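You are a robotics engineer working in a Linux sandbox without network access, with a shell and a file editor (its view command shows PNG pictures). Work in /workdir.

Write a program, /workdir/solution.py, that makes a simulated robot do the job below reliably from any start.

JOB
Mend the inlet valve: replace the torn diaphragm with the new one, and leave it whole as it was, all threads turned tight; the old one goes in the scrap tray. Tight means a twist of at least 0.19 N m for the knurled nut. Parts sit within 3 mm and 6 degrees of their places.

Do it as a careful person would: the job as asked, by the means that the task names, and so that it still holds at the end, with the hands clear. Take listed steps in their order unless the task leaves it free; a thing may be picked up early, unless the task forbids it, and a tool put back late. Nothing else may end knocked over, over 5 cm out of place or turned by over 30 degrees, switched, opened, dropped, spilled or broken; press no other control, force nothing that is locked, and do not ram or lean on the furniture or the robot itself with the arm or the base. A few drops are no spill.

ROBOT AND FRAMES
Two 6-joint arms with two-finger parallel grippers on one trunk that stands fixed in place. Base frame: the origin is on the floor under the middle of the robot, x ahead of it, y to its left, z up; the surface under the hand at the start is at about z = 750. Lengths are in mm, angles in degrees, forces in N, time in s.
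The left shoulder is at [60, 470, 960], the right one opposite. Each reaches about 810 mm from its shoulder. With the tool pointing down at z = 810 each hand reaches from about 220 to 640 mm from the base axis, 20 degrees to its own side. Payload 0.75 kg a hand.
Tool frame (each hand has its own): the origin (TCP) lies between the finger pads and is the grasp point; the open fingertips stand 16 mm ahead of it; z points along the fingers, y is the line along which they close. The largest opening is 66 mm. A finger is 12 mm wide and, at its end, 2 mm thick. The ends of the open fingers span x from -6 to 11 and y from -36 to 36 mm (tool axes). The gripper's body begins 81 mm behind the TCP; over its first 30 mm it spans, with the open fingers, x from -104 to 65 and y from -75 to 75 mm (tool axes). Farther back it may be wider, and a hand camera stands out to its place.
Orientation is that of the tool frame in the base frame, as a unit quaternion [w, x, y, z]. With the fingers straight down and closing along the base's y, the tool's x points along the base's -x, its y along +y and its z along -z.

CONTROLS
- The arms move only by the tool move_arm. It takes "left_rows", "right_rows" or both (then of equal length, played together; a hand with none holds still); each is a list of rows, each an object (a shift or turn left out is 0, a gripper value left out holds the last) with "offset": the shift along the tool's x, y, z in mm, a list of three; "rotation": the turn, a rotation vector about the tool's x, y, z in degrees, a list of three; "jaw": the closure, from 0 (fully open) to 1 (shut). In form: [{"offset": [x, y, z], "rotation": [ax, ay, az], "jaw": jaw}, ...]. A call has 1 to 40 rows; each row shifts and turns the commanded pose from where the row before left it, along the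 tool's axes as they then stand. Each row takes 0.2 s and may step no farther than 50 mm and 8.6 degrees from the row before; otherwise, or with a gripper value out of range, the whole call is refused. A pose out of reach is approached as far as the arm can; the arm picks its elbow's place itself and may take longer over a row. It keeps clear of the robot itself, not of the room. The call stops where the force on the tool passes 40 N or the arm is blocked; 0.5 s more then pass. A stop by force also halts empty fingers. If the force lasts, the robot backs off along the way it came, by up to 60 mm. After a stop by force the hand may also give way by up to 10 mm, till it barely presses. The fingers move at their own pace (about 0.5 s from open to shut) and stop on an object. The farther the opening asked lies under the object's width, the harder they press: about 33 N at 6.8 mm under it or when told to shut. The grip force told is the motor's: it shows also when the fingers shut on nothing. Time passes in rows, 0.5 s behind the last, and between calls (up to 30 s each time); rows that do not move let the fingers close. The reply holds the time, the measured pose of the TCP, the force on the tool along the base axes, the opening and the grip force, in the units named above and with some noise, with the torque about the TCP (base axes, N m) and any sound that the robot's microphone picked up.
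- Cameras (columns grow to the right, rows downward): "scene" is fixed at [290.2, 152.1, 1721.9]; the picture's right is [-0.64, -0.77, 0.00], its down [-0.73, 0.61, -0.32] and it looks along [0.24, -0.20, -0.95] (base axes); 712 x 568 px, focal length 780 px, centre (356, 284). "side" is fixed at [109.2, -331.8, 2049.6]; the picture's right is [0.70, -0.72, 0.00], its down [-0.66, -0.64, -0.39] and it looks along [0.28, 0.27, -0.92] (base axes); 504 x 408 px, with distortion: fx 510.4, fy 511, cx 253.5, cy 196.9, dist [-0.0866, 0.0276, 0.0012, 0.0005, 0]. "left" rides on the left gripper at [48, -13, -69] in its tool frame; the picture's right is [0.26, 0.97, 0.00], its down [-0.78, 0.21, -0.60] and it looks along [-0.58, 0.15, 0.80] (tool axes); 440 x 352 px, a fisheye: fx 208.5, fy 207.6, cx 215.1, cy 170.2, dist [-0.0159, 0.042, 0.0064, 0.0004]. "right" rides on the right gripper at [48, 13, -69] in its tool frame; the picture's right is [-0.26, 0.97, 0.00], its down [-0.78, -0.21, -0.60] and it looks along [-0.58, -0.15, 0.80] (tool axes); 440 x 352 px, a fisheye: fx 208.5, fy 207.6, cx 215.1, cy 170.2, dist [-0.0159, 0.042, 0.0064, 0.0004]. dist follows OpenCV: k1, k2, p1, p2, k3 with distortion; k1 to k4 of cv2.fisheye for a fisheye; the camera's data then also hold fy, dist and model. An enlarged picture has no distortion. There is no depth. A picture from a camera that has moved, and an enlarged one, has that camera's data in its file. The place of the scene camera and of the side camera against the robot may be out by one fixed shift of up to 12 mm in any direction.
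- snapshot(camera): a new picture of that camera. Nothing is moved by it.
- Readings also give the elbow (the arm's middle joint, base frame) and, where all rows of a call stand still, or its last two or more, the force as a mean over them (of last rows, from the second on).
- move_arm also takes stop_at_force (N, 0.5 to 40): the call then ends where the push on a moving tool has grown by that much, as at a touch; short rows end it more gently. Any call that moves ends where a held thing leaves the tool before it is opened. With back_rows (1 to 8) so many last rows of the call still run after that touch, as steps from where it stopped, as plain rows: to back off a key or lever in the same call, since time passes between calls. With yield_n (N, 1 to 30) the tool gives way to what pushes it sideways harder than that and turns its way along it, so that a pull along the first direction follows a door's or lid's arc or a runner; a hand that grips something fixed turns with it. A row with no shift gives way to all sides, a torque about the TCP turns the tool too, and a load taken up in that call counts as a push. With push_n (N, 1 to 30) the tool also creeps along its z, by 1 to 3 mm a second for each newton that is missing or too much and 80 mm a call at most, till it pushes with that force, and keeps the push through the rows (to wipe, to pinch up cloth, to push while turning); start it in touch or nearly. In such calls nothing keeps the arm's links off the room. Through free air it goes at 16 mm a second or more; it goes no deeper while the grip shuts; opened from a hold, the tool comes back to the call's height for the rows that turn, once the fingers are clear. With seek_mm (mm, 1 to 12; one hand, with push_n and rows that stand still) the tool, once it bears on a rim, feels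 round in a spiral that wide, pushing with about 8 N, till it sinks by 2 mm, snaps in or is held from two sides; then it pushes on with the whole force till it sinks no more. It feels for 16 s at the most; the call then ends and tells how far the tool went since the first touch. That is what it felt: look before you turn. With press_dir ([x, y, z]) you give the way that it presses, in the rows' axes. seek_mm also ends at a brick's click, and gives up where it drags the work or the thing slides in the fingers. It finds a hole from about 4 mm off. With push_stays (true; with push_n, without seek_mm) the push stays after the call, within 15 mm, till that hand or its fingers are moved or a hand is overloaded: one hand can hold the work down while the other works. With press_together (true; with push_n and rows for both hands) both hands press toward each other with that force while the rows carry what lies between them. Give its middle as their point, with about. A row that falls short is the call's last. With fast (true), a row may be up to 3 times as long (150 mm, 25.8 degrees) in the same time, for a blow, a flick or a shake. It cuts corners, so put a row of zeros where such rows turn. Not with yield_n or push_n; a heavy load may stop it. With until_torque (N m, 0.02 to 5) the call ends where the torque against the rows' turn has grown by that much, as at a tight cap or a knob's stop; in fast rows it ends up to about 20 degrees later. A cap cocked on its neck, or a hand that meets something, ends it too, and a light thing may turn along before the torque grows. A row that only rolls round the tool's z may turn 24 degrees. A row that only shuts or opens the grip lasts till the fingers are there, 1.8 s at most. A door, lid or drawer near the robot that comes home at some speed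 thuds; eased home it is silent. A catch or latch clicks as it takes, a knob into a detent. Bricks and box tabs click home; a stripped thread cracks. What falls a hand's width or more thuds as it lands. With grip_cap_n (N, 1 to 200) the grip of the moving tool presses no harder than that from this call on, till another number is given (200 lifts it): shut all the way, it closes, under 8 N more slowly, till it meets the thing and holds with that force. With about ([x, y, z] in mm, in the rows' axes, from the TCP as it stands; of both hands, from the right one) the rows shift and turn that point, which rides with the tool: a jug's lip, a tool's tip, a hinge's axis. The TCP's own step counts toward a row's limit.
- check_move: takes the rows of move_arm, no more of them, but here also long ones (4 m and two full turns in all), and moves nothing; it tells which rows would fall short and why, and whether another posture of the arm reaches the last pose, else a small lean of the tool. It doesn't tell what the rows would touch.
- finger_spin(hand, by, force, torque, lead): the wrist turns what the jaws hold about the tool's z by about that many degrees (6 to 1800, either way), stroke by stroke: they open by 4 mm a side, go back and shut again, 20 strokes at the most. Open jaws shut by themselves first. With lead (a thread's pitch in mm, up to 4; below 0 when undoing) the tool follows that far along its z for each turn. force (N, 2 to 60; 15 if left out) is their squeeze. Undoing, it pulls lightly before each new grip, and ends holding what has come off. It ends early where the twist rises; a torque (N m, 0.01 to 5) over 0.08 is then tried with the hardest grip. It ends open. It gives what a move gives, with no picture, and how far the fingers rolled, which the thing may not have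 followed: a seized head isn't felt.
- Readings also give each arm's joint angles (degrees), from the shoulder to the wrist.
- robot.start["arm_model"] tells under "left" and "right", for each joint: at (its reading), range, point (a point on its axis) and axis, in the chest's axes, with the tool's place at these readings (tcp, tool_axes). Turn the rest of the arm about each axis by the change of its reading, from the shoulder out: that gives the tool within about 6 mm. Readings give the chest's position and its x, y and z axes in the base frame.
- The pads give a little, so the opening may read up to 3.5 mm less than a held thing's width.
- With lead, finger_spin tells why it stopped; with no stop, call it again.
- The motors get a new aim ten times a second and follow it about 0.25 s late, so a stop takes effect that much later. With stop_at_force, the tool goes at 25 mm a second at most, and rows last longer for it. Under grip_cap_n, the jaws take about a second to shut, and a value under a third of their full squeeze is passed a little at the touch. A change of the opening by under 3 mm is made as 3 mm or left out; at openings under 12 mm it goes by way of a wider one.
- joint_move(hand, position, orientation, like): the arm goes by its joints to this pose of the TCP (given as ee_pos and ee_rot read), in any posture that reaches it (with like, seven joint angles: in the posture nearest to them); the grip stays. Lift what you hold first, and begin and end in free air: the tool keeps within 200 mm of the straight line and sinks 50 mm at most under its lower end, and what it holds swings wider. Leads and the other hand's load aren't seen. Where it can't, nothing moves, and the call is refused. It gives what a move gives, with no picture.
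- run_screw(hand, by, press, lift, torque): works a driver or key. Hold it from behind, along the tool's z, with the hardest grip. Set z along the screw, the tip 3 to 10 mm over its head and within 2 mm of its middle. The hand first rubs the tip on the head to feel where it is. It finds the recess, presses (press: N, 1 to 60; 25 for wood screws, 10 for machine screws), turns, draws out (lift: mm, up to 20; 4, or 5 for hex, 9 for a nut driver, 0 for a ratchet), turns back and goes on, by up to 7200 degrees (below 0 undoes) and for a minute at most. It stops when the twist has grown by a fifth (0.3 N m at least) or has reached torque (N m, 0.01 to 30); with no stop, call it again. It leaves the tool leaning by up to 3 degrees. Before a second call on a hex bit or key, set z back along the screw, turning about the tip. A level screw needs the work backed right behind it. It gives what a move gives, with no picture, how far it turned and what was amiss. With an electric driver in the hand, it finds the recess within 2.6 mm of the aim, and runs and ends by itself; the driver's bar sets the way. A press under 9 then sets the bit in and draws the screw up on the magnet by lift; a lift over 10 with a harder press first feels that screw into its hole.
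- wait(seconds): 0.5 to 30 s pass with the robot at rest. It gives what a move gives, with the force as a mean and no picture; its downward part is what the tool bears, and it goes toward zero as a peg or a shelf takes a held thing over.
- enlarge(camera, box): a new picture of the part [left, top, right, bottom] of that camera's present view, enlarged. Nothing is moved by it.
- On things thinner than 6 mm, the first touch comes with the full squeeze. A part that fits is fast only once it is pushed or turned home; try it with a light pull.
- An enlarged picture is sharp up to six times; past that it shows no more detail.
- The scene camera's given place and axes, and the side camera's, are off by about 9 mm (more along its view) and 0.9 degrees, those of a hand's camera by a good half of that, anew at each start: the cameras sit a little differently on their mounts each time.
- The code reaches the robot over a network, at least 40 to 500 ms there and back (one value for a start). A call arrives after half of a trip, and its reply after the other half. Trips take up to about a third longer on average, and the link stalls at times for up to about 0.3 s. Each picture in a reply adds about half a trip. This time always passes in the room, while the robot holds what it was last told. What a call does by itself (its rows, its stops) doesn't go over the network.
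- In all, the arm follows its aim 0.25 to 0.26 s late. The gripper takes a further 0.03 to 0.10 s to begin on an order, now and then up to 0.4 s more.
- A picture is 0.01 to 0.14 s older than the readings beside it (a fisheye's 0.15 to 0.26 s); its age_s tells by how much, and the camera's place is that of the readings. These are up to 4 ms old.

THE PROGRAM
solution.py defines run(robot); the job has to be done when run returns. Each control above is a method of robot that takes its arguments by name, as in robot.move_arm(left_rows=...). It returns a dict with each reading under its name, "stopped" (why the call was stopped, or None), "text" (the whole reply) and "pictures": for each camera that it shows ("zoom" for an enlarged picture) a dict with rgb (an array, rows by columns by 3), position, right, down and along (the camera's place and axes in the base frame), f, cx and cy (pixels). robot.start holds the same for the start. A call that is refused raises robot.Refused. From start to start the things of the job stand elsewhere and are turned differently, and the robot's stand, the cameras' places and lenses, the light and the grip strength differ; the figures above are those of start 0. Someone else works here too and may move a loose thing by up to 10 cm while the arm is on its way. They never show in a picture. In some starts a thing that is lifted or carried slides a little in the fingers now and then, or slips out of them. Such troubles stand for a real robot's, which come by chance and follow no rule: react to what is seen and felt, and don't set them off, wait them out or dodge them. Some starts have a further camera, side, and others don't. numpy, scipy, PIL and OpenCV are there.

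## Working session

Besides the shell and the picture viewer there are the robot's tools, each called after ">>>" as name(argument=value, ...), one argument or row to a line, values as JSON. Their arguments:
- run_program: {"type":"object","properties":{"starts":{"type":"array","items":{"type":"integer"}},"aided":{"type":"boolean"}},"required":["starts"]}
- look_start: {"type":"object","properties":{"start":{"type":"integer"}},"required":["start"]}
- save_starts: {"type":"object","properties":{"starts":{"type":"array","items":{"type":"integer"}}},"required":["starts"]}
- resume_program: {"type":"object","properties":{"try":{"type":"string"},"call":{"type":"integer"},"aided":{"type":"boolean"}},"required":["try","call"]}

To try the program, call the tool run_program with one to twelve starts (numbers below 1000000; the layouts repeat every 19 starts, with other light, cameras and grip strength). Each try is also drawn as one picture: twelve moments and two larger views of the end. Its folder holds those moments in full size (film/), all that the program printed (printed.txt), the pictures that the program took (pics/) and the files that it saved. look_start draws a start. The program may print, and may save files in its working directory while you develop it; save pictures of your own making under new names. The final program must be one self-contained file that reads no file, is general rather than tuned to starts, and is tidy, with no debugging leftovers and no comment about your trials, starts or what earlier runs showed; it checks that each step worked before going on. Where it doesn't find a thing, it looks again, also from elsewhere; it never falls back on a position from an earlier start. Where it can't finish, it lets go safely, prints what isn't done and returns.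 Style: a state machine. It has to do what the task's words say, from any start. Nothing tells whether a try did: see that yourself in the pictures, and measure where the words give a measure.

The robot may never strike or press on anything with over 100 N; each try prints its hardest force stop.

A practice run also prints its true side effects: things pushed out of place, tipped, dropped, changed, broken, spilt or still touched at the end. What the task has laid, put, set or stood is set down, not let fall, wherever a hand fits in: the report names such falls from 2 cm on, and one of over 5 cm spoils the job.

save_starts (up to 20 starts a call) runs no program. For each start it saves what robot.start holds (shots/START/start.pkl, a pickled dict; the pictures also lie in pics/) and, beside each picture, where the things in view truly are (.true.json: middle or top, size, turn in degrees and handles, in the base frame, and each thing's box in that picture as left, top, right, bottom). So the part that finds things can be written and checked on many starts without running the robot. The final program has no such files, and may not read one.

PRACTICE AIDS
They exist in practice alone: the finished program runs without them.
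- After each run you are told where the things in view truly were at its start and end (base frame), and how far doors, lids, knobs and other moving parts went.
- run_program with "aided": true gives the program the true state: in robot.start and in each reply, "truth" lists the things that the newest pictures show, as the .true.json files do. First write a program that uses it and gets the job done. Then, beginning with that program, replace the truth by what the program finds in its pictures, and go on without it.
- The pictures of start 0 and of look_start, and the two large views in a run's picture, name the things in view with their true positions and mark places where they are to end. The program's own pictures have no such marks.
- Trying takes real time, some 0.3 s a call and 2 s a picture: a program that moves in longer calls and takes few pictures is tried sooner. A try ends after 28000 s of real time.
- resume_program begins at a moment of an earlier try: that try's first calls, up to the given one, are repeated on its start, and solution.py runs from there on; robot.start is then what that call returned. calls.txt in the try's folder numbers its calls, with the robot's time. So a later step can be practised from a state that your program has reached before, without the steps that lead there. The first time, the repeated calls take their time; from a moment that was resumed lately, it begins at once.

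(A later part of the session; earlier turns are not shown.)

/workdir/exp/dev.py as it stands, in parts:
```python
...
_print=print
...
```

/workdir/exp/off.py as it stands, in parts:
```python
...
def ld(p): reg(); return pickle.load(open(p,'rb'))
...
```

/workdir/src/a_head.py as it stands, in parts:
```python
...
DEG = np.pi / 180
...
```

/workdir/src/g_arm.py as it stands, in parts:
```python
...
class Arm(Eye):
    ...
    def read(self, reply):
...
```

```bash
cd /workdir && sed -n 331,600p src/k_hand.py
```

```text
        self.let_go(part, host)
        if lean_of(bench.pose(part)) > 8 * DEG or not (self.look(part, 2.0, 1.0) or self.look(part, 6.0, 4.0)):
            bench.lose(part)
            if not self.examine(part, apply(part.local, part.middle)):
                raise Trouble(f'the {part.name} is not where it was set down')

    def insert(self, part, host, push):
        """Lower the held part into its seat on host, and keep hold. push is the overtravel in mm."""
        arm, bench = self.arm, self.bench
        seat, entry = part.seat, part.entry

        def tool(height, yaw=0.0):
            return self.tool_for(part, bench.frame(host) @ shift(z=height) @ seat @ turn(z=yaw))

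        if part in bench.nuts:
            seat, entry = seat @ shift(z=THREAD), entry - THREAD
            seat = seat @ turn(z=yaw_of(arm.rolled(tool(0), -STROKE * arm.chain.roll_way)) - yaw_of(tool(0)))
        elif not part.yaws:
            seat = seat @ turn(z=self.handiest(self.turns(part, host, tool(0)), lambda yaw: self.effort(tool(0, yaw))))
        self.go_over(tool(entry + 30))
        arm.step_to(arm.eased(tool(entry + 30)))
        self.look_at(host, 3.0)
        for aside in AIMS:
            arm.settle(tool(entry + 12), 2.0, 3.0, 3)
            self.look_at(host, 1.5)
            self.check_load(part)
            arm.poise(tool(entry - 1) @ shift(*aside), 4.0, 0.4)
            arm.dip(tool(entry - 4.5)[2, 3])
            left = arm.sink(tool(-push)) - push
            self.survey.jolt(0.5, 0.4)
            if left < 1.8:
                if part.yaws:
                    arm.settle(tool(0.8), 0.6, 1.4, 3)
                return
            arm.rise(tool(entry + 10)[2, 3], 5.0)
        raise Trouble(f'the {part.name} does not go into its seat')

    def sits(self, part):
        """Look whether a part sits in its seat, with the spring on top if it bears that."""
        bench = self.bench
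        self.look_at(part.host, 1.0)
        return (bench.see_part(self.arm, part, spread(1.5, 1.5, 2.0, 2, 2, 2.5 if part.yaws else 0.1)) and part.judge_seat()
                and (bench.spring not in bench.model(part)[1][1:] or self.spring_shows()))

    def fit_in(self, part, host, push=3.5):
        """Bring a part to its seat on host, leave it there and check it."""
        if part.sits_on(host):
            return
        self.pick(part)
        self.insert(part, host, push)
        self.let_go(part, host)
        part.seated = False
        part.local = placed = part.seat @ turn(z=yaw_of(part.local))
        if not self.sits(part):
            part.local = placed
            self.face(self.bench.pose(part)[:3, 3], 0, 0, 60, 170)
            if not self.sits(part):
                raise Trouble(f'the {part.name} does not sit right', part)

    # ---- the nuts

    def counted_height(self, nut):
        return (inv(nut.seat) @ nut.local)[2, 3]

    def nut_height(self, nut):
        """How high over its seat the latest view of the valve shows a nut; None where it does not show."""
        fit = self.bench.fit(self.arm, nut, self.bench.pose(nut), spread(0.3, 0.3, 2.5, 0.1, 0.1, 0.1), new_view=False)
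        return (inv(self.survey.valve @ nut.seat) @ self.arm.camera @ fit.pose)[2, 3] if fit.share > 0.45 else None

    def grip_nut(self, nut, roll, aside=0.0):
        """Close the fingers on a nut on its stud, with the wrist at a roll. Gives the height at which it was seen."""
        arm, bench = self.arm, self.bench

        def tool():
            return arm.rolled(bench.pose(nut) @ self.grasp_on(nut), roll) @ shift(x=-aside)

        gap = pose_gap(tool(), arm.tool)
        if arm.aim_known and np.hypot(*gap[:2]) < 5 and 0 < gap[2] < 18:
            arm.roll_to(roll)
        else:
            self.go_over(tool(), nut.opening)
        self.look_at(self.survey, 1.0)
        height = self.nut_height(nut)
        if arm.tool[2, 3] > tool()[2, 3] + 20:
            arm.settle(shift(z=17) @ tool(), 2.0, 4.0, 2)
        if np.linalg.norm(arm.settle(tool(), 0.8, 1.5)) > 3.5:
            raise Trouble('the hand does not get down to a nut')
        arm.open_to(0, grip_cap_n=200)
        if not self.holds(nut):
            raise Trouble(f'the grip on a nut is {arm.opening} mm wide')
        return height

    def release_nut(self, nut, height):
        """Take the strain off the arm, open the fingers and raise them well off the yoke; the nut now stands at height."""
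        arm = self.arm
        arm.relax()
        arm.open_to(nut.opening)
        arm.rise(arm.tool[2, 3] + 6, 6.0)
        nut.host, nut.local, nut.seated = self.survey, nut.seat @ shift(z=np.clip(height, 0, THREAD)), True
        self.survey.jolt()

    def comes_free(self):
        """Try the gripped nut with a light pull."""
        for height in (8, 12):
            self.arm.rise(self.gripped_at + height, 2.0)
            if self.arm.tool[2, 3] > self.gripped_at + 4:
                return True
        return False

    def unscrew(self, nut):
        """Turn a nut off its stud in even strokes, so that it comes free in the last one, and lift it."""
        arm, way = self.arm, self.arm.chain.roll_way
        for _ in range(18):
            seen = self.grip_nut(nut, STROKE * way)
            height = min(self.counted_height(nut), THREAD)
            if seen is not None and seen < height - 2.0:
                height = max(seen, 0.0)
            left = (THREAD + 0.7 - height) * 2 * np.pi
            angle, level = left / np.ceil(left / (2 * STROKE)), arm.tool[2, 3]
            if not arm.roll_to((STROKE - angle) * way):
                height += angle / (2 * np.pi)
            if height > THREAD or arm.tool[2, 3] > level + 4:
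                nut.local = nut.seat @ shift(z=THREAD)
                self.take(nut)
                if self.comes_free():
                    return self.lift(nut)
                height = min(height, THREAD - 0.1)
            self.release_nut(nut, height)
        raise Trouble('a nut does not come off')

    def run_down(self, nut, goal):
        """Turn a nut down in long strokes till it stands at a height. The turns are counted, and checked by eye."""
        arm, way = self.arm, self.arm.chain.roll_way
        for _ in range(14):
            height = self.counted_height(nut)
            if height < goal + 0.05:
                return
            seen = self.grip_nut(nut, -STROKE * way)
            if seen is not None and seen > height + 2.0:
                height = min(seen, THREAD)
            if height > THREAD - 1:
                arm.step_to(shift(z=-2) @ arm.tool, free=False)
            angle = min((height - goal) * 2 * np.pi, 2 * STROKE)
            if not arm.roll_to((angle - STROKE) * way):
                height -= angle / (2 * np.pi)
            self.release_nut(nut, height)
        raise Trouble('a nut does not follow the fingers')

    def start_nut(self, nut):
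        """Set a nut on its stud and give it its first turn."""
        self.pick(nut)
        self.insert(nut, self.survey, 3)
        self.arm.roll_to(STROKE * self.arm.chain.roll_way)
        self.release_nut(nut, THREAD - STROKE / np.pi)

    def twist(self, nut, wanted):
        """Turn a nut down step by step till the wrist feels a twist. Gives the twist that it felt."""
        arm, way = self.arm, self.arm.chain.roll_way
        step, span, aside = (7, 98, 1.5) if wanted > SNUG else (29, 319, 0.0)
        for _ in range(5):
            self.grip_nut(nut, -span / 2 * DEG * way, aside)
            felt = [0.0]
            for _ in range(span // step):
                if arm.roll_to(arm.aim[5] + step * DEG * way, 15) or not self.holds(nut):
                    break
                felt.append(arm.moment[2])
                if np.mean(felt[-2:]) > wanted or felt[-1] > wanted + 0.06 or min(felt[-6:]) > 0.8 * TIGHT:
                    self.release_nut(nut, 0)
                    return felt[-1]
            self.release_nut(nut, 0)
        raise Trouble('a nut does not get tight')

    # ---- the valve

    def coil_turn(self):
        """Look how far the coil, which is free to turn on its tube, stands out of line."""
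        coil = self.bench.coil
        for roll in (0, 50, -50):
            self.face((self.bench.pose(coil) @ PLUG)[:3, 3], 0, 0, roll, 170)
            coil.seated = False
            seen = self.bench.see_valve(self.arm) and self.bench.see_part(self.arm, coil, spread(0.7, 0.7, 0.7, 0.3, 0.3, 6))
            coil.local, coil.seated = coil.seat @ turn(z=yaw_of(coil.local)), True
            if seen:
                return abs(yaw_of(coil.local))
        raise Trouble('the coil does not show well')

    def straighten_coil(self):
        """Pinch the coil's plug where it is to be, which turns the coil there."""
        arm = self.arm
        grasps = [self.bench.coil.seat @ PLUG @ upright(0, -1, 38, yaw * DEG) @ DOWN for yaw in (90, -90)]
        grasp = self.handiest(grasps, lambda grasp: self.effort(self.survey.valve @ grasp))
        self.go_over(self.survey.valve @ grasp, 40)
        arm.settle(shift(z=26) @ self.survey.valve @ grasp, 2.0, 4.0, 3)
        self.look_at(self.survey, 1.0)
        if np.linalg.norm(arm.settle(self.survey.valve @ grasp, 0.5, 1.5)) > 3:
            raise Trouble('the hand does not get down to the plug')
        arm.open_to(0, grip_cap_n=8)
        arm.open_to(40, grip_cap_n=200)
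        arm.rise(arm.tool[2, 3] + 30, 6.0)

    def drag(self, target):
        """Slide the valve, held low by its nearer end, towards a pose. The arm is stiff only towards its shoulder and away."""
        arm, survey = self.arm, self.survey

        def grasp_at(end, lean, side):
            return upright(40 * end, 0, 34, np.pi * (end > 0)) @ turn(x=side * DEG) @ shift(z=9) @ turn(y=-lean * DEG) @ DOWN

        def cost(choice):
            tools = [pose @ grasp_at(*choice) for pose in (survey.valve, target)]
            stretch = sum(max(35 - arm.angles_for(tool)[2] / DEG, 0) if arm.reaches(tool, 18) else np.inf for tool in tools)
            return abs(choice[1] - 15) + 6 * abs(choice[2]) + 5 * stretch + apart(tools[0][:3, 3], arm.chain.shoulder)

        grasp = grasp_at(*self.handiest(list(itertools.product((1, -1), (0, 8, 15, 22, 30, 38), (0, -3, 3, -6, 6))), cost))
        self.go_over(survey.valve @ grasp @ shift(z=-100), FULL_OPENING)
        for back in (95, 60, 26):
            arm.settle(arm.eased(survey.valve @ grasp @ shift(z=-back)), 1.5, 3.0, 3)
            self.look_at(survey, 1.0)
        if np.linalg.norm(arm.settle(survey.valve @ grasp, 1.5, 2.5, 4)) > 5:
            raise Trouble('the hand does not get down to the valve')
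        arm.open_to(0, grip_cap_n=200)
        grip = inv(survey.valve) @ arm.tool
        first = None
        pull, lift, stuck = 12.0, 2.0, 0
        for _ in range(70):
            gap = pose_gap(arm.tool @ inv(grip), target)
            outward = unit((arm.tool[:3, 3] - arm.chain.shoulder)[:2])
            along, across = gap[:2] @ outward, gap[:2] - (gap[:2] @ outward) * outward
            first = first or np.sign(along)
            if abs(arm.opening - 55) > 4 or first * along < 3 or stuck > 4:
                break
            force = pull * first * outward + unit(across) * min(pull * np.linalg.norm(across) / abs(along), SIDE_PUSH)
            before = arm.tool[:2, 3]
            if arm.shove(np.r_[force, lift], arm.tool[:3, :3] @ inv(grip)[:3, 3], np.clip(gap[5], -3 * DEG, 3 * DEG)):
                break
            went = first * (arm.tool[:2, 3] - before) @ outward
            stuck = stuck + 1 if pull == 30 and went < 0.5 else 0
            pull = float(np.clip(pull + 0.6 * (4 - went), 4, 30))
            lift = float(np.clip(lift + 0.4 * (arm.force[2] + 2), -6, 10))
        arm.relax()
        survey.slide_valve(arm.tool @ inv(grip), 3.0, 3.0)
        arm.open_to(FULL_OPENING)
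        arm.step_to(arm.tool @ shift(z=-30), 8.0)
        arm.step_to(arm.eased(arm.tool @ shift(z=-65)))
        if not self.bench.see_valve(arm):
            self.find_valve()
```

```bash
cd /workdir && cat src/l_job.py; cat exp/dev.py
```

```text
# ---------------------------------------------------------------- the job

OVERVIEWS = [(450, 260), (330, 330), (330, 110)]   # where each hand, on its own side, looks down on the table
TRIES = 7   # how often a state is taken up again
CARRY_ON = {'line_up_coil': 'tighten', 'tighten': 'scrap_old', 'scrap_old': 'put_back', 'put_back': 'inspect'}   # after giving one up


class Job:
    """The state machine. Each state is a method that gives the next one's name, and can be taken up again."""

    def __init__(self, robot):
        arms = [Arm(robot, side) for side in ('right', 'left')]
        self.refused = robot.Refused
        self.cameras = [Eye(robot, name) for name in ('scene', 'side') if name in robot.start['pictures']]
        self.survey = Survey(arms)
        self.bench = Bench(self.survey)
        self.hands = [Hand(arm, self.bench) for arm in arms]
        self.worker, self.helper = self.hands
        self.active = self.worker
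        self.ground = None
        self.home, self.station = None, None   # where the valve stood, and where it is worked on
        self.fitted, self.twists = [], {}
        self.state, self.interrupted, self.failures = 'find_valve', None, {}

    def use(self, hand):
        """Give one hand the room over the table."""
        for other in self.hands:
            if other is not hand:
                other.park()
        self.active = hand
        return hand

    def choose_worker(self):
        self.worker, self.helper = sorted(self.hands, key=lambda hand: farther_stud(self.survey.valve, hand.arm))

    def nearest(self, place):
        return self.use(min(self.hands, key=lambda hand: apart(hand.arm.chain.shoulder, place) - 60 * (hand is self.active)))

    # ---- states

    def find_valve(self):
        for hand in self.hands:
            hand.park()
        around = shift(480, 0, TABLE_TOP + BOARD_THICKNESS)
        for eye in self.cameras + self.hands:
            if isinstance(eye, Hand):
                self.use(eye).go(upright(360, 150 * eye.arm.sign, 1050) @ DOWN)
                eye = eye.arm
            fit = self.bench.search_valve(eye, around, 330, 180)
            if fit:
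                pose = eye.camera @ fit.pose
                self.survey.place_valve(upright(*pose[:2, 3], around[2, 3], yaw_of(pose)), spread(60, 60, 2, 0.1, 0.1, 10))
                self.choose_worker()
                return 'look_round'
        raise Trouble('the valve is not to be found')

    def look_round(self):
        for hand in (self.worker, self.helper):
            self.use(hand).find_valve(180)
            hand.calibrate()
        return 'plan'

    def plan(self):
        bench = self.bench
        snapshots = self.overview()
        self.choose_worker()
        bench.board = find_board(snapshots, self.survey.valve)
        self.ground = Ground(bench, snapshots)
        for part in (bench.tray, bench.new):
            if part.lost and not self.locate(part, snapshots, bench.board[:3, 3], 420):
                raise Trouble(f'the {part.name} is not to be found')
        self.home = self.survey.valve
        self.station = self.ground.slide_for(self.worker.arm)
        return 'bring_near'

    def bring_near(self):
        self.bring(self.bench.new, self.worker, self.station)
        self.reach_valve()
        bench = self.bench
        for part in [bench.old, bench.bonnet, bench.yoke, bench.coil] + bench.nuts:
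            self.spot_for(part, part is bench.old and self.worker.arm.name == 'right')
        return 'take_off_nuts'

    def take_off_nuts(self):
        for nut in self.bench.nuts:
            if nut.host is self.survey:
                self.reach_valve()
                self.use(self.worker).unscrew(nut)
            self.lay_aside(nut)
        return 'strip'

    def strip(self):
        for part in (self.bench.yoke, self.bench.coil, self.bench.bonnet):
            self.lay_aside(part)
        return 'move_plunger'

    def move_plunger(self):
        hand, plunger, spring, new = self.worker, self.bench.plunger, self.bench.spring, self.bench.new
        if spring.host is hand.arm:
            hand.fit_in(spring, plunger, 0)
        if plunger.host is hand.arm and new.host is None and not hand.has_at_hand(new):
            hand.set_down(plunger, self.spot_for(plunger))
        if plunger.host is not hand.arm and not plunger.sits_on(new):
            self.use(hand).face(self.bench.pose(new)[:3, 3], 0, 0, 0, 170)
            hand.look_at(new, 4.0)
            for part in (new, plunger):
                self.bring(part, hand)
            self.reach_valve()
            self.use(hand).pick(plunger)
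            hand.check_plunger()
        self.use(hand).fit_in(plunger, new, 5)
        self.bring(spring, hand)
        self.use(hand).fit_in(spring, plunger, 0)
        return 'take_out_old'

    def take_out_old(self):
        bench = self.bench
        if self.tray_spot(self.worker) is None:
            self.lay_aside(bench.old, shared=True)
        else:
            self.scrap(self.worker)
        return 'build_up'

    def build_up(self):
        bench = self.bench
        if bench.spring not in bench.model(bench.new)[1]:
            return 'move_plunger'
        for part in (bench.new, bench.bonnet, bench.coil, bench.yoke):
            if part not in self.fitted:
                self.bring(part, self.worker)
                self.reach_valve()
                self.use(self.worker).fit_in(part, self.survey, 5 if part is bench.new else 3.5)
                self.fitted.append(part)
        return 'run_nuts_down'

    def run_nuts_down(self):
        for nut, height in zip(self.bench.nuts, (0.2, 0.7)):
            if nut.host is not self.survey:
                self.bring(nut, self.worker)
                self.reach_valve()
                self.use(self.worker).start_nut(nut)
            self.reach_valve()
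            self.worker.run_down(nut, height)
        return 'line_up_coil'

    def line_up_coil(self):
        self.reach_valve()
        for allowed in (2.5, 3, 3.5, 4):
            if self.use(self.worker).coil_turn() < allowed * DEG:
                return 'tighten'
            self.worker.straighten_coil()
        raise Trouble('the coil does not come into line')

    def tighten(self):
        """The yoke is a see-saw, so the nuts are tightened in turn."""
        first, second = self.bench.nuts
        self.reach_valve()
        self.worker.twist(second, SNUG)
        for nut in (first, second, first):
            self.twists[nut] = self.worker.twist(nut, TIGHT)
        return 'scrap_old'

    def scrap_old(self):
        if self.bench.old.host is not self.bench.tray:
            hand = next((hand for hand in (self.helper, self.worker) if self.tray_spot(hand) is not None), None)
            if hand is None:
                raise Trouble('no hand reaches the scrap tray', self.bench.tray)
            self.scrap(hand)
        return 'put_back'

    def put_back(self):
        shoulder = self.worker.arm.chain.shoulder
        if abs(apart(self.survey.valve[:3, 3], shoulder) - apart(self.home[:3, 3], shoulder)) > 25:
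            self.use(self.worker).drag(self.home)
        return 'inspect'

    def inspect(self):
        hand = self.use(self.worker)
        for roll in (0, 60, -60):
            hand.face(apply(self.survey.valve, [0, 0, 80]), 0, 0, roll, 200)
            hand.look_at(self.survey, 1.0)
            if all((hand.nut_height(nut) or 0) < 3.5 for nut in self.bench.nuts):
                return 'done'
        raise Trouble('a nut stands high over its seat')

    # ---- steps that several states share

    def spot_for(self, part, shared=False):
        arms = [self.worker.arm] + ([self.helper.arm] if shared else [])
        return self.ground.reserve(part, arms, [self.station, self.survey.valve])

    def lay_aside(self, part, shared=False):
        if part.host is None:
            self.bring(part, self.worker)
        else:
            self.reach_valve()
            self.use(self.worker).pick(part)
            self.worker.set_down(part, self.spot_for(part, shared))

    def bring(self, part, hand, valve=None):
        """See to it that a part that lies about stands upright and at hand; the other arm passes it on if need be."""
        if part.host is not None or hand.has_at_hand(part, valve):
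            return
        for _ in range(4):
            pinches = {other: other.best_pinch(part) for other in self.hands}
            mover = hand.handiest(self.hands, lambda other: pinches[other][0] + 1.5 * (other is not hand))
            spot = self.ground.reserve(part, {hand.arm, mover.arm}, [self.station, self.survey.valve])
            self.use(mover).pick(part, pinches[mover][1])
            mover.set_down(part, spot)
            if lean_of(part.local) < 20 * DEG:
                return
        raise Trouble(f'the {part.name} does not come upright')

    def reach_valve(self):
        """Slide the valve to where the working arm gets straight down on both nuts, unless it is there."""
        hand = self.worker
        for _ in range(3):
            self.station = self.ground.slide_for(hand.arm)
            if apart(self.station[:3, 3], self.survey.valve[:3, 3]) < 8:
                return
            part = self.bench.held_by(hand.arm)
            if part:
                hand.set_down(part, self.spot_for(part))
            self.use(hand).drag(self.station)

    def tray_spot(self, hand):
        """A place in the tray, in its frame, that a hand gets straight down on; None where there is none."""
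        bench = self.bench
        choices = [(min(hand.effort(levelled(bench.tray.local @ spot) @ hand.grasp_on(bench.old, yaw)) for yaw in ANY_TURN)
                    + abs(spot[0, 3]) / 30, spot) for spot in (shift(x, 0, 4) for x in (0, -20, 20))]
        cost, spot = min(choices, key=lambda choice: choice[0])
        return spot if np.isfinite(cost) else None

    def scrap(self, hand):
        old, tray = self.bench.old, self.bench.tray
        if old.host is not tray:
            self.bring(old, hand)
            self.use(hand).pick(old)
            hand.set_down(old, self.tray_spot(hand), tray)

    def overview(self):
        """Pictures of the whole table, taken by both hands."""
        snapshots = []
        for hand in sorted(self.hands, key=lambda hand: hand is not self.active):
            for x, y in OVERVIEWS:
                self.use(hand).go(upright(x, y * hand.arm.sign, self.bench.level + 290) @ DOWN)
                snapshots.append(hand.arm.snapshot())
        return snapshots

    def locate(self, part, snapshots, around, reach):
        """Examine the places where some pictures show something like a lost part, the likeliest first. Tells whether it was found."""
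        tried = []
        for rests, most in ((part.rests[:1], 2), (part.rests, 5)):
            suspects = [suspect for snapshot in snapshots for rest in rests for suspect in self.bench.suspects(snapshot, part, rest, around, reach)]
            for _, place in sorted(suspects, key=lambda suspect: -suspect[0]):
                if len(tried) < most and self.ground.is_open(place) and all(apart(place, other) > 30 for other in tried):
                    tried.append(place)
                    if self.nearest(place).examine(part, place):
                        return True
        return False

    # ---- when something goes wrong

    def withdraw(self, hand):
        """Take a hand off whatever it touches, unless it still holds its load."""
        arm, part = hand.arm, self.bench.held_by(hand.arm)
        if part and hand.holds(part):
            return
        if part:
            self.bench.lose(part)
        arm.relax()
        arm.open_to(min(max(arm.opening + 12, 38), FULL_OPENING) if arm.opening > 20 else 26)
        arm.rise(arm.tool[2, 3] + 25, 6.0)

    def retrieve(self, part):
        """Seek a lost part where it was last, then round that place, then all over the table."""
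        bench = self.bench
        place = np.r_[part.local[:2, 3], bench.support(part.local[:3, 3])]
        if not (bench.seats_near(part, place) and self.nearest(place).examine(part, place)
                or self.locate(part, self.nearest(place).scan(place), place, 150)
                or self.locate(part, self.overview(), bench.board[:3, 3], 420)):
            print(f'The {part.name} shows nowhere; it will be felt for where it came from.')
            (part.host, part.local), part.lost = part.origin, False

    def recover(self):
        """The state after any trouble: get the hand clear and its view free, and find the valve and what is lost again."""
        bench, hand = self.bench, self.active
        self.withdraw(hand)
        if self.home is None:
            return self.interrupted
        load = bench.held_by(hand.arm)
        if load and not (load in (bench.plunger, bench.spring) and hand is self.worker and lean_of(hand.tool_for(load, DOWN)) < 6 * DEG):
            hand.set_down(load, self.spot_for(load, hand is self.helper))
        before = self.survey.valve
        hand.find_valve()
        if apart(before[:3, 3], self.survey.valve[:3, 3]) > 15:
            self.home = self.survey.valve @ inv(before) @ self.home
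        for part in reversed(bench.parts):
            if part.lost:
                self.retrieve(part)
        return self.interrupted

    def step(self):
        try:
            self.state = getattr(self, self.state)()
        except (Trouble, self.refused) as trouble:
            print(f'{self.state}: {trouble}')
            if getattr(trouble, 'part', None):
                self.bench.lose(trouble.part)
            if self.state != 'recover':
                self.interrupted, self.state = self.state, 'recover'
            self.failures[self.interrupted] = self.failures.get(self.interrupted, 0) + 1
            if self.failures[self.interrupted] > TRIES:
                print(f'Not done: {self.interrupted} is given up.')
                self.leave()
                self.state = CARRY_ON.get(self.interrupted, 'done')

    def report(self):
        bench = self.bench
        lacks = [f'the {part.name} is not fitted' for part in (bench.new, bench.bonnet, bench.coil, bench.yoke) if part not in self.fitted]
        if len(self.twists) < len(bench.nuts):
            lacks.append('the nuts are not tightened')
        if bench.old.host is not bench.tray:
            lacks.append('the torn diaphragm is not in the scrap tray')
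        print('Not done: ' + '; '.join(lacks) + '.' if lacks else 'The valve is mended, and the torn diaphragm lies in the scrap tray.')

    def leave(self):
        """Set down what is still held, and take both hands clear."""
        for hand in sorted(self.hands, key=lambda hand: hand is not self.active):
            try:
                part = self.bench.held_by(hand.arm)
                if part and hand.holds(part):
                    hand.set_down(part, self.ground.reserve(part, [hand.arm], [self.survey.valve]))
                elif hand.arm.tool[2, 3] < hand.cruising_height() - 20:
                    self.withdraw(hand)
                hand.park()
            except (Trouble, self.refused) as trouble:
                print(f'Not done: the {hand.arm.name} hand is not clear: {trouble}')


def run(robot):
    job = Job(robot)
    while job.state != 'done':
        job.step()
    job.leave()
    job.report()

import pickle, sys, time, traceback
np.set_printoptions(precision=2,suppress=True,linewidth=200)
U=np.array([1,1,1,DEG,DEG,DEG])
TRACE=[]; SHOTS=[]; LOG=[]; LAST={}; CUR={}
class Link:
    def __init__(s,robot,n=0): s.r=robot; s.n=n; s.start=robot.start; s.Refused=robot.Refused; s.last=robot.start; s.t=robot.start.get('t',0)
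    def __getstate__(s): return {'n':s.n}
    def __setstate__(s,d): s.n=d['n']
    def __getattr__(s,k):
        if k.startswith('__') or k=='r': raise AttributeError(k)
        def f(**kw):
            s.n+=1; s.last=getattr(s.r,k)(**kw); s.t=s.last.get('t',s.t)
            if s.last.get('stopped'): tr('  STOP',s.last['stopped'][:100])
            for ln in s.last.get('text','').splitlines():
                if any(w in ln for w in('thud','click','crack','sound','hear')): tr('  SOUND',ln[:80])
            return s.last
        return f
def reg():
    import types
    m=types.ModuleType(__name__); m.__dict__.update(globals()); sys.modules[__name__]=m
def tr(*a): TRACE.append('%4d '%CUR['link'].n+' '.join(str(x) for x in a))
def _wrap(cls,name,after=None,before=None):
    f=getattr(cls,name)
    def g(self,*a,**k):
        if before: before(self,*a,**k)
        r=f(self,*a,**k)
        if after: after(self,r,*a,**k)
        return r
    setattr(cls,name,g)
_fit=fit_model
def fit_model(view,solids,guess,prior,others=()):
    f=_fit(view,solids,guess,prior,others); LAST.update(solids=solids,prior=prior,others=others,fit=f,guess=guess); return f
_view=View.__init__
def _vi(self,picture): _view(self,picture); self.pic={**picture,'rgb':None}; self.jpg=cv2.imencode('.jpg',picture['rgb'],[1,95])[1]
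View.__init__=_vi
def _keep(eye,nm,f,guess,prior):
    tr('  see#%d'%len(SHOTS),eye.name[0],nm,'%.2f n%d'%(f.share,f.count),(to_vector(inv(guess)@f.pose)/U).round(1))
    SHOTS.append(dict(LAST,tag=nm,pic=eye.view.pic,jpg=eye.view.jpg,call=eye.robot.n,truth=eye.robot.last.get('truth'),cam=eye.camera,mount=getattr(eye,'mount',None),fit=f,guess=guess,prior=prior))
_wrap(Bench,'fit',lambda s,f,eye,thing,pose,doubt,*a,**k:_keep(eye,getattr(thing,'name','valve')+('@hand' if s.bearer(thing) is eye else ''),f,inv(eye.camera)@pose,doubt))
_wrap(Bench,'see_fingers',lambda s,r,arm:_keep(arm,'fingers',LAST['fit'],LAST['guess'],LAST['prior']))
_wrap(Arm,'settle',lambda s,r,*a,**k:tr('  settle',r.round(1)))
_wrap(Arm,'poise',lambda s,r,pose,*a,**k:tr('  poise',pose_gap(s.chain.pose(s.swung(s.angles,pose[2,3])+s.offsets),pose)[:2].round(1),'up %.1f'%(s.tool[2,3]-pose[2,3]),'elbow %.0f'%(s.angles[2]/DEG)))
_wrap(Arm,'dip',lambda s,r,h:tr('  dip lag %.1f'%(s.tool[2,3]-h),'F %.1f'%s.force[2]))
_wrap(Arm,'sink',lambda s,r,pose,*a,**k:tr('  sink left %.1f'%r,pose_gap(pose,s.tool)[:2].round(1),'F %.1f'%s.force[2]))
_wrap(Arm,'open_to',lambda s,r,o,**k:tr('  jaw',o,s.opening))
_wrap(Arm,'roll_to',lambda s,r,*a,**k:tr('  roll %.0f lag %.1f Mz %.2f op %.1f'%(s.angles[5]/DEG,(s.aim[5]-s.angles[5])/DEG,s.moment[2],s.opening)) if s.opening<30 else 0)
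_wrap(Arm,'shove',lambda s,r,f,*a:tr('  shove',f.round(),s.tool[:3,3].round(1),s.force.round(),'yaw %.1f'%(yaw_of(s.tool)/DEG)))
_wrap(Hand,'nut_height',lambda s,r,nut:tr('  height',None if r is None else round(r,1),'count %.1f'%(inv(nut.seat)@nut.local)[2,3]))
_wrap(Part,'judge_seat',lambda p,r:tr('  sits',r,LAST['miss']),lambda p:LAST.update(miss=(to_vector(inv(p.seat)@p.local)/U).round(1)))
_wrap(Hand,'coil_turn',lambda s,r:tr('  coil turn %.1f'%(yaw_of(s.bench.coil.local)/DEG)))
_wrap(Hand,'spring_shows',lambda s,r:tr('  spring_shows',r))
_wrap(Hand,'calibrate',lambda s,r:tr('CAL',s.arm.name,(s.arm.offsets/DEG).round(1),s.arm.mount[:3,3].round(1),'sag',(s.arm.sag/DEG).round(1)))
_wrap(Ground,'reserve',lambda s,r,p,*a:tr('  spot',p.name,r[:3,3].round()))
_wrap(Hand,'drag',lambda s,r,t:tr('  dragged',(to_vector(inv(t)@s.survey.valve)/U).round(1)),lambda s,t:tr('DRAG',s.survey.valve[:3,3].round(),t[:3,3].round()))
_wrap(Hand,'comes_free',lambda s,r:tr('  free',r))
_wrap(Hand,'twist',lambda s,r,*a:tr('  felt %.2f'%r))
for _n in('pick','set_down','insert','unscrew','run_down','twist','examine'):
    _wrap(Hand,_n,None,lambda s,p,*a,_n=_n,**k:tr(_n.upper(),s.arm.name,p.name,'t %.0f'%s.arm.robot.t))
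def _ov(s,r): reg(); pickle.dump(r,open('overview%d.pkl'%CUR['link'].n,'wb'))
_wrap(Job,'overview',lambda s,r:_ov(s,r))
def _pose(p): return '%s lean %.0f yaw %.0f'%(p[:3,3].round(),lean_of(p)/DEG,yaw_of(p)/DEG)
EXAMS=[]
def _gs(s,r,snap,part,place): EXAMS.append(dict(part=part.name,place=place,guesses=r,first=[g.pose for g in r],views=[],call=CUR['link'].n,snap=snap,truth=CUR['link'].last.get('truth')))
_wrap(Bench,'guesses',_gs)
def _gt(g,r,eye,scenery):
    e=EXAMS[-1]; g.fits=getattr(g,'fits',[])+[LAST['fit']]
    if g is e['guesses'][-1]:
        e['views'].append(dict(pic=eye.view.pic,jpg=eye.view.jpg,cam=eye.camera,others=scenery))
        tr('  exam#%d'%(len(EXAMS)-1),'; '.join('%d/%.2f/L%.0f%s'%(g.merit,g.fits[-1].share,lean_of(g.pose)/DEG,'-'+g.gone.name[:2] if g.gone else '') for g in sorted(e['guesses'],key=lambda g:-g.merit)[:4]))
_wrap(Guess,'test',_gt)
_wrap(Bench,'accept',lambda s,r,p,g:tr('FOUND',p.name,_pose(s.pose(p)),'on',getattr(p.host,'name',p.host and 'valve')))
_wrap(Hand,'best_pinch',lambda s,r,p:tr('  pinch',s.arm.name,'%.1f'%r[0],r[1] is not None and 'lean %.0f slant %.0f'%(lean_of(r[1]@DOWN)/DEG,lean_of(p.local@r[1]@DOWN)/DEG)))
_play=Arm.play
def _logged(self,aims,jaw=None,*a,**o):
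    q0,a0=self.angles,self.aim; r=_play(self,aims,jaw,*a,**o); LOG.append((self.name,q0,a0,self.angles,self.aim,self.force,self.moment,len(aims),self.aim_known,self.robot.n)); return r
Arm.play=_logged
_print=print
def print(*a):
    _print(*a,'@%d'%CUR['link'].n if CUR else '')
    if CUR: tr('PRINT',*a)
def save(job,name):
    reg(); keep=job.refused; job.refused=None; eyes=job.cameras+[h.arm for h in job.hands]; views=[e.view for e in eyes]
    for e in eyes: e.view=None
    pickle.dump(job,open(name+'.pkl','wb')); job.refused=keep
    for e,v in zip(eyes,views): e.view=v
def dump():
    open('trace.txt','w').write('\n'.join(TRACE)+'\n'); reg(); pickle.dump(SHOTS,open('shots.pkl','wb')); pickle.dump(LOG,open('log.pkl','wb')); pickle.dump([{**e,'guesses':[{**g.__dict__,'gone':g.gone and g.gone.name} for g in e['guesses']]} for e in EXAMS],open('exams.pkl','wb'))
def begin(robot):
    CUR['link']=Link(robot); return Job(CUR['link'])
def load(robot,path):
    reg(); job=pickle.load(open(path,'rb')); link=CUR['link']=job.worker.arm.robot; link.__init__(robot,link.n); job.refused=robot.Refused
    fresh=Bench(job.survey)
    for p,q in zip(job.bench.parts,fresh.parts):
        p.__dict__.setdefault('lost',False); p.__dict__.setdefault('origin',None)
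        p.__dict__.update({k:v for k,v in q.__dict__.items() if k not in('host','local','lost','origin','seated')})
        p.holders=[job.bench.parts[fresh.parts.index(h)] if h in fresh.parts else h for h in q.holders]
    return job
def drive(job,until='done'):
    try:
        while job.state not in('done',until):
            tr('=== STATE',job.state,'t %.0f'%CUR['link'].t); save(job,'s%04d_%s'%(CUR['link'].n,job.state)); job.step(); dump()
        save(job,'s%04d_%s'%(CUR['link'].n,job.state))
        if job.state=='done': job.leave(); job.report(); _print('twists',[round(float(v),2) for v in job.twists.values()])
    except Exception as e:
        tb=traceback.extract_tb(e.__traceback__); print('CRASH',repr(e)[:200],' < '.join('%s:%d'%(f.name,f.lineno) for f in tb[::-1]))
    dump()
def spill(job,plan):
    """plan: list of (name, tilt deg about tool y, (dx,dy,dz)); lets the part fall on its first carry"""
    go=Hand.go
    def g(s,pose,jaw=None):
        part=s.bench.held_by(s.arm); arm=s.arm
        if part and plan and plan[0][0] in part.name and job.state!='recover' and lean_of(s.tool_for(part,DOWN))<10*DEG and not CUR.get('bringing'):
            _,tilt,d=plan.pop(0); arm.rise(s.cruising_height(),20.0)
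            goal=shift(*d)@arm.tool
            ok=[goal@turn(z=z*DEG)@turn(y=tilt*DEG) for z in(0,30,-30,60,-60,90,-90,130,-130,180)]
            ok=[t for t in ok if arm.reaches(t,25) and np.all(np.abs(arm.angles_for(t)[3:5])<np.radians([120,115]))]
            arm.travel(ok[0] if ok else arm.eased(goal)); tr('SPILL',part.name,tilt,d,_pose(s.bench.pose(part)))
            arm.open_to(min(arm.opening+14,66)); arm.play([arm.aim]*3); arm.travel(arm.eased(goal)); arm.open_to(0); raise Trouble('spilt '+part.name)
        go(s,pose,jaw)
    Hand.go=g
    br=Job.bring
    def b(*a):
        CUR['bringing']=1
        try: br(*a)
        finally: CUR['bringing']=0
    Job.bring=b; globals()['TRIES']=14
    return job
def drill(job,plan):
    """spill each part from the ground, find it and stand it up"""
    todo=[]; spill(job,todo)
    for item in plan:
        part=[p for p in job.bench.parts if item[0] in p.name][0]; todo[:]=[item]; job.state=job.interrupted='build_up'; t0=CUR['link'].n
        if part in job.bench.nuts: job.bench.parts[:2]=job.bench.parts[1::-1]
        try:
            try: job.use(job.worker).pick(part); job.worker.go(job.worker.arm.tool)
            except Trouble as t: tr('TROUBLE',t); job.state='recover'
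            job.recover()
            for p in job.bench.lying():
                if p in(part,job.bench.plunger,job.bench.spring): job.bring(p,job.worker)
            print(item,'ok',_pose(part.local),'from',t0)
        except (Trouble,job.refused) as t:
            print(item,'FAILED',t,'from',t0); job.leave()
        except Exception as e:
            tb=traceback.extract_tb(e.__traceback__); print('CRASH',repr(e)[:200],' < '.join('%s:%d'%(f.name,f.lineno) for f in tb[::-1])); break
        dump()
    job.leave(); job.worker.scan(job.survey.valve[:3,3]+[-60,-80,0]); dump()
```

```bash
cd /workdir && cat exp/off.py exp/sub.py exp/tr.sh; ls runs | tail -20; nproc
```

```text
# offline: gives all src + dev names, and ld(path)
import glob,os
os.environ['OMP_NUM_THREADS']='1'
_n=__name__; __name__='<run_path>'
for _f in sorted(glob.glob('/workdir/src/[a-z]_*.py'))+['/workdir/exp/dev.py']: exec(compile(open(_f).read(),_f,'exec'))
def ld(p): reg(); return pickle.load(open(p,'rb'))
def overlay(pic,scene,scale=2,col=(255,0,255),only=99):
    v=View(pic); im=cv2.resize(pic['rgb'],None,fx=scale,fy=scale,interpolation=cv2.INTER_CUBIC)
    for i,(m,p) in enumerate(scene[:only]):
        import copy
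        mm=[copy.copy(s) for s in m]
        for s in mm: s.fit=True
        e=Edges(v,mm,p,[x for j,x in enumerate(scene) if j!=i],spacing=3,guard=1.0)
        for q in (v.project(apply(p,e.points))+.5)*scale-.5: cv2.circle(im,(int(round(q[0]*8)),int(round(q[1]*8))),5,col,-1,cv2.LINE_AA,3)
    return im
def sheet(ims,path,cols=3):
    h=max(i.shape[0] for i in ims); w=max(i.shape[1] for i in ims); rows=-(-len(ims)//cols); o=np.zeros((rows*h,cols*w,3),np.uint8)
    for k,i in enumerate(ims): o[k//cols*h:k//cols*h+i.shape[0],k%cols*w:k%cols*w+i.shape[1]]=i
    cv2.imwrite(path,o[...,::-1])
def geofit(obs,build,P,free,iters=3,width=2.0,fixpose=False,verbose=True):
    """obs: list of dict(view,pose,others,key,prior,guess); build(P,key)->solids"""
    for it in range(iters):
        keys={o['key'] for o in obs}
        base={k:build(P,k) for k in keys}
        pert={n:{k:build({**P,n:P[n]+0.05},k) for k in keys} for n in free}
        H=np.zeros((len(free),)*2);g=np.zeros(len(free));store=[];res=[]
        for o in obs:
            v=o['view'];S=base[o['key']]; e=Edges(v,S,o['pose'],o['others'])
            if len(e.points)<10: store.append(None); continue
            px,J=edge_slopes(v,e,o['pose']); off,w=edge_offsets(v,e,px,width*1.5)
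            w=np.minimum(w/0.4,1)/(1+(off/width)**2)**2/1.5**2; res.append(off[w>0.1])
            G=np.zeros((len(px),len(free))); si=e.origin[:,0].astype(int)
            for j,n in enumerate(free):
                for s in np.unique(si):
                    m=si==s; C=pert[n][o['key']][s].corners; a=C[e.origin[m,1].astype(int)]; b=C[e.origin[m,2].astype(int)]
                    G[m,j]=np.sum((a+e.origin[m,3:4]*(b-a)-e.points[m])*J[m,:3],1)/0.05
            F=np.linalg.inv(o['prior']); A=J.T@(w[:,None]*J)+F; B=J.T@(w[:,None]*G); a=J.T@(w*off)-F@to_vector(inv(o['guess'])@o['pose'])
            Ai=np.linalg.inv(A); H+=G.T@(w[:,None]*G)-B.T@Ai@B; g+=G.T@(w*off)-B.T@Ai@a; store.append((Ai,B,a))
        H+=np.eye(len(free))*1.0
        d=np.linalg.solve(H,g)
        for n,x in zip(free,d): P[n]+=x
        for o,s in zip(obs,store):
            if s: o['pose']=o['pose']@from_vector(s[0]@(s[2]-s[1]@d))
    sd=np.sqrt(np.diag(np.linalg.inv(H)))
    if verbose: print('med res %.2f'%np.median(np.abs(np.concatenate(res))),' '.join('%s=%.2f(%.2f)'%(n,P[n],s) for n,s in zip(free,sd)))
def pic_of(s): return {**s['pic'],'rgb':cv2.imdecode(s['jpg'],1)}
def show(run,ids,cols=4,scale=.75):
    S=ld(f'/workdir/runs/{run}/shots.pkl')
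    ims=[cv2.resize(overlay(pic_of(S[i]),[(S[i]['solids'],S[i]['fit'].pose)]+list(S[i]['others']),1,only=1),None,fx=scale,fy=scale,interpolation=cv2.INTER_AREA) for i in ids]
    for i,im in zip(ids,ims): cv2.putText(im,str(i),(3,14),0,.5,(0,255,0),1)
    sheet(ims,'/tmp/o.png',min(cols,len(ims))); return S
def moves(run,step=3):
    S=ld(f'/workdir/runs/{run}/shots.pkl'); last=None; out=[]
    for i,s in enumerate(S):
        b=[t for t in s['truth'] or [] if 'body' in t['name']]
        if b:
            c=np.r_[b[0]['centre'][:2],b[0]['yaw']]
            if last is None or np.abs(c-last).max()>=step: out.append('@%d %d,%d,%d'%(s['call'],*c)); last=c
    _print(run,'; '.join(out))
def found_img(s,scale=2):
    v=View(pic_of(s)); pose=s['fit'].pose; e=Edges(v,s['solids'],pose,list(s['others']))
    px,_=edge_slopes(v,e,pose); noise=np.hypot(0.5,0.12*v.f/np.linalg.norm(pose[:3,3])); off,w=edge_offsets(v,e,px,1.6*noise/.6)
    im=cv2.resize(pic_of(s)['rgb'],None,fx=scale,fy=scale,interpolation=cv2.INTER_CUBIC)
    for q,o,ww in zip((px+.5)*scale-.5,off,w): cv2.circle(im,(int(q[0]*8),int(q[1]*8)),9,(0,255,0) if ww>.12 and abs(o)<2.2*noise else (255,255,0) if ww>.12 else (255,0,0),-1,cv2.LINE_AA,3)
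    return im
def showf(run,ids,cols=3,scale=1):
    S=ld(f'/workdir/runs/{run}/shots.pkl'); sheet([found_img(S[i],scale) for i in ids],'/tmp/o.png',min(cols,len(ids))); return S
def showx(run,ids,scale=.7,top=2):
    X=ld(f'/workdir/runs/{run}/exams.pkl'); ims=[]
    for i in ids:
        e=X[i]; gs=sorted(e['guesses'],key=lambda g:-g['merit'])
        for k,v in enumerate(e['views']):
            pic=pic_of(v)
            for g,c in list(zip(gs,[(255,0,255),(0,255,255),(255,255,0)]))[:top][::-1]: pic={**pic,'rgb':overlay(pic,[(g['solids'],g['fits'][k].pose)]+v['others'],1,c,1)}
            im=cv2.resize(pic['rgb'],None,fx=scale,fy=scale,interpolation=cv2.INTER_AREA); cv2.putText(im,str(i),(3,14),0,.5,(0,255,0),1); ims.append(im)
    sheet(ims,'/tmp/o.png',min(len(ims),3 if scale>.55 else 6)); return X
def sub(f,a,b,n=1):
    f='/workdir/'+f; s=open(f).read(); assert s.count(a)>=1,(f,a); assert n!=1 or s.count(a)==1,(f,a,s.count(a)); open(f,'w').write(s.replace(a,b))
#!/bin/bash
# tr.sh run from to : compact trace
awk -v a=$2 -v b=$3 '$1>=a && $1<=b' /workdir/runs/$1/trace.txt | grep -v "${4:-height\|jaw}" | sed 's/knurled //; s/  */ /g; s/\[ /[/; s/-0\.\([] ]\)/0\1/g; s/\([0-9]\)\.\([] ]\)/\1\2/g' | cut -c1-100 | awk '/ roll /{printf "%s/%s ", $3,$7; next}{print}'
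041_start10
041_start13
041_start15
041_start17
041_start18
041_start6
042_start18
043_start100
043_start101
043_start102
043_start103
043_start104
043_start105
043_start106
043_start107
043_start108
043_start109
043_start110
043_start111
044_start101
2
```

```bash
cd /workdir && cat exp/mock.py
```

```text
# dry test of solution.py: perfect arms, fits return their guess.  python3 exp/mock.py [start]
import sys,pickle,os,numpy as np
os.makedirs('/tmp/mock',exist_ok=True); os.chdir('/tmp/mock')
G={'__name__':'<run_path>'}; exec(compile(open('/workdir/solution.py').read(),'solution.py','exec'),G); _print=print; globals().update({k:v for k,v in G.items() if not k.startswith('__') and k!='_print'})
class Mock:
    class Refused(Exception): pass
    def __init__(s,k):
        s.start=pickle.load(open(f'/workdir/shots/{k}/start.pkl','rb')); s.arms={h:Arm(s,h) for h in('left','right')}; s.q={h:a.angles for h,a in s.arms.items()}; s.op={h:66. for h in s.q}; s.t=0; s.a={h:q.copy() for h,q in s.q.items()}
    def reply(s,**k):
        r=dict(t=s.t,stopped=None,text='',truth=[],**k)
        for h,q in s.q.items():
            q=q-np.radians([0,-.6,-.2,0,0,0]); q=s.a[h]=np.clip(s.a[h],q-FRICTION,q+FRICTION)
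            p=s.arms[h].chain.pose(q); x,y,z,w=Rotation.from_matrix(p[:3,:3]).as_quat()
            r.update({h+'_ee_pos':p[:3,3],h+'_ee_rot':[w,x,y,z],h+'_joint angles':np.insert(np.degrees(q),2,0),h+'_opening':s.op[h],h+'_wrist_force':np.zeros(3),h+'_moment':np.zeros(3),h+'_grip_force':0})
        return r
    def move_arm(s,**k):
        for h in s.q:
            rows=k.get(h+'_rows',[]); assert len(rows)<=40; s.t+=len(rows)*.2+.35
            for r in rows:
                o,t=np.array(r.get('offset',[0,0,0.])),np.radians(r.get('rotation',[0,0,0.])); ch=s.arms[h].chain
                assert np.linalg.norm(o)<=50 and np.linalg.norm(t)<=(8.6 if t[:2].any() else 24)*DEG,r
                q=ch.angles(ch.pose(s.q[h])@from_vector(np.r_[o,t]),s.q[h]); assert q is not None,'reach'; s.q[h]=q
                if 'jaw' in r: s.op[h]=66*(1-r['jaw'])
        return s.reply()
    def joint_move(s,hand,like,**k): s.q[hand]=np.radians(np.delete(like,2)); s.t+=.9; return s.reply()
    def wait(s,seconds): return s.reply()
    def cam(s,c):
        if c not in s.q: return dict(s.start['pictures'][c])
        p=s.arms[c].chain.pose(s.a[c])@s.arms[c].mount
        return {**s.start['pictures'][c],'position':p[:3,3],'right':p[:3,0],'down':p[:3,1],'along':p[:3,2]}
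    def snapshot(s,camera): return {'pictures':{camera:s.cam(camera)}}
    def enlarge(s,camera,box): assert box[2]>box[0] and box[3]>box[1]; s.t+=.5; c=s.cam(camera); return {'pictures':{'zoom':{**c,'rgb':c['rgb'][:40,:40]}}}
G['_fit']=lambda v,m,g,p,o=():G['Fit'](g,np.diag([9,9,9,1e4,1e4,1e4]),200,20)
G['save']=G['_ov']=lambda *a:0; G['dump']=lambda:open('trace.txt','w').write('\n'.join(G['TRACE']))
G['Hand'].holds=lambda s,p:True
G['Hand'].spring_shows=lambda s:True; G['Hand'].sits=lambda s,p:p.judge_seat()
import glob,json
def truth(k):
    out={}
    for f in glob.glob(f'/workdir/shots/{k}/pics/*.true.json'):
        j=json.load(open(f))
        for t in j if isinstance(j,list) else j['things']:
            if 'centre' in t and 'yaw' in t: out[t['name']]=upright(*t['centre'][:2],759,t['yaw']*DEG)
    return out
def likely(s,solids,around,reach,swing,count=4):
    if solids[0].stuff not in('tray','blue','green'):
        yield .8+.01*np.random.rand(),around; return
    n='scrap tray' if solids[0].stuff=='tray' else 'new diaphragm' if solids[0].stuff=='blue' else 'inlet valve body'
    yield .8,T[n]
G['Snapshot'].likely_poses=likely
G['find_board']=lambda sn,v:T['inlet valve parts board']
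def ground(s,bench,sn):
    s.bench=bench; gaps=outside(bench.board,BOARD_HALF,PLACES); s.floor=bench.level-9*(gaps>0); s.spots={}
    s.room=np.minimum(np.abs(gaps),np.minimum(PLACES[...,0]-200,640-PLACES[...,0]))
G['Ground'].__init__=ground
_r=Mock.reply
def reply(s,**k):
    r=_r(s,**k)
    for h in s.q:
        r[h+'_moment']=np.array([0,0,.35])
        if s.op[h]==0: r[h+'_opening']=55.
    return r
Mock.reply=reply
for k in sys.argv[1:] or [4]:
    T=truth(k); M=Mock(k); G['TRACE'].clear(); G['run'](M); _print('mock',k,'t %.0f'%M.t,'calls',G['CUR']['link'].n)
```

```bash
cd /workdir && cat > /tmp/a.py <<'E'
exec(open('/workdir/exp/off.py').read())
import glob
for r in sorted(glob.glob('/workdir/runs/04[013]_*')):
    if not os.path.exists(r+'/log.pkl'): continue
    L=ld(r+'/log.pkl'); q=np.array([l[3] for l in L])/DEG; n=[l[-1] for l in L]
    tr_=[l.split() for l in open(r+'/trace.txt') if '=== STATE' in l]
    def st(c): return [t[3] for t in tr_ if int(t[0])<=c][-1]
    i=q[:,4].argmin(); j=q[:,1].argmax(); k=q[:,4].argmax(); m=np.abs(q[:,3]).argmax()
    _print(r[-12:],'pitch min %.0f %s'%(q[i,4],st(n[i])),'max %.0f %s'%(q[k,4],st(n[k])),'sh max %.0f %s'%(q[j,1],st(n[j])),'fore %.0f %s'%(q[m,3],st(n[m])))
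E
python3 -W ignore /tmp/a.py
```

```text
/040_start10 pitch min 37 strip max 100 build_up sh max 53 take_out_old fore 20 look_round
/040_start11 pitch min 29 take_off_nuts max 96 look_round sh max 55 build_up fore 22 look_round
/040_start12 pitch min 33 scrap_old max 106 look_round sh max 55 scrap_old fore -24 look_round
/040_start14 pitch min 36 build_up max 97 take_off_nuts sh max 54 scrap_old fore 30 look_round
s/040_start2 pitch min 36 build_up max 106 look_round sh max 63 bring_near fore -21 look_round
s/040_start7 pitch min 31 run_nuts_down max 104 look_round sh max 53 bring_near fore 25 look_round
/041_start10 pitch min 37 build_up max 97 look_round sh max 53 look_round fore 19 look_round
/041_start13 pitch min 31 strip max 99 look_round sh max 54 scrap_old fore 25 look_round
/041_start15 pitch min 12 bring_near max 97 look_round sh max 53 build_up fore 32 bring_near
/041_start17 pitch min 31 build_up max 104 look_round sh max 59 scrap_old fore 30 look_round
/041_start18 pitch min 33 strip max 99 run_nuts_down sh max 52 bring_near fore -21 look_round
s/041_start6 pitch min 30 take_off_nuts max 97 look_round sh max 55 scrap_old fore 31 look_round
043_start100 pitch min 25 run_nuts_down max 97 look_round sh max 54 scrap_old fore 23 look_round
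043_start101 pitch min 31 strip max 96 look_round sh max 55 scrap_old fore 32 look_round
043_start102 pitch min 30 run_nuts_down max 102 look_round sh max 54 bring_near fore 26 look_round
043_start103 pitch min 23 bring_near max 105 look_round sh max 63 scrap_old fore -32 look_round
043_start104 pitch min 32 build_up max 103 look_round sh max 55 run_nuts_down fore -23 look_round
043_start105 pitch min 33 take_off_nuts max 102 strip sh max 51 take_off_nuts fore 21 look_round
043_start106 pitch min 30 take_off_nuts max 95 plan sh max 55 build_up fore 22 look_round
043_start107 pitch min 35 take_off_nuts max 100 look_round sh max 55 scrap_old fore -24 look_round
043_start108 pitch min 33 take_off_nuts max 103 look_round sh max 54 look_round fore 25 look_round
043_start109 pitch min 36 build_up max 100 look_round sh max 51 look_round fore 28 look_round
043_start110 pitch min 12 bring_near max 95 plan sh max 53 look_round fore 32 bring_near
043_start111 pitch min 33 take_off_nuts max 105 look_round sh max 55 scrap_old fore 21 put_back
```

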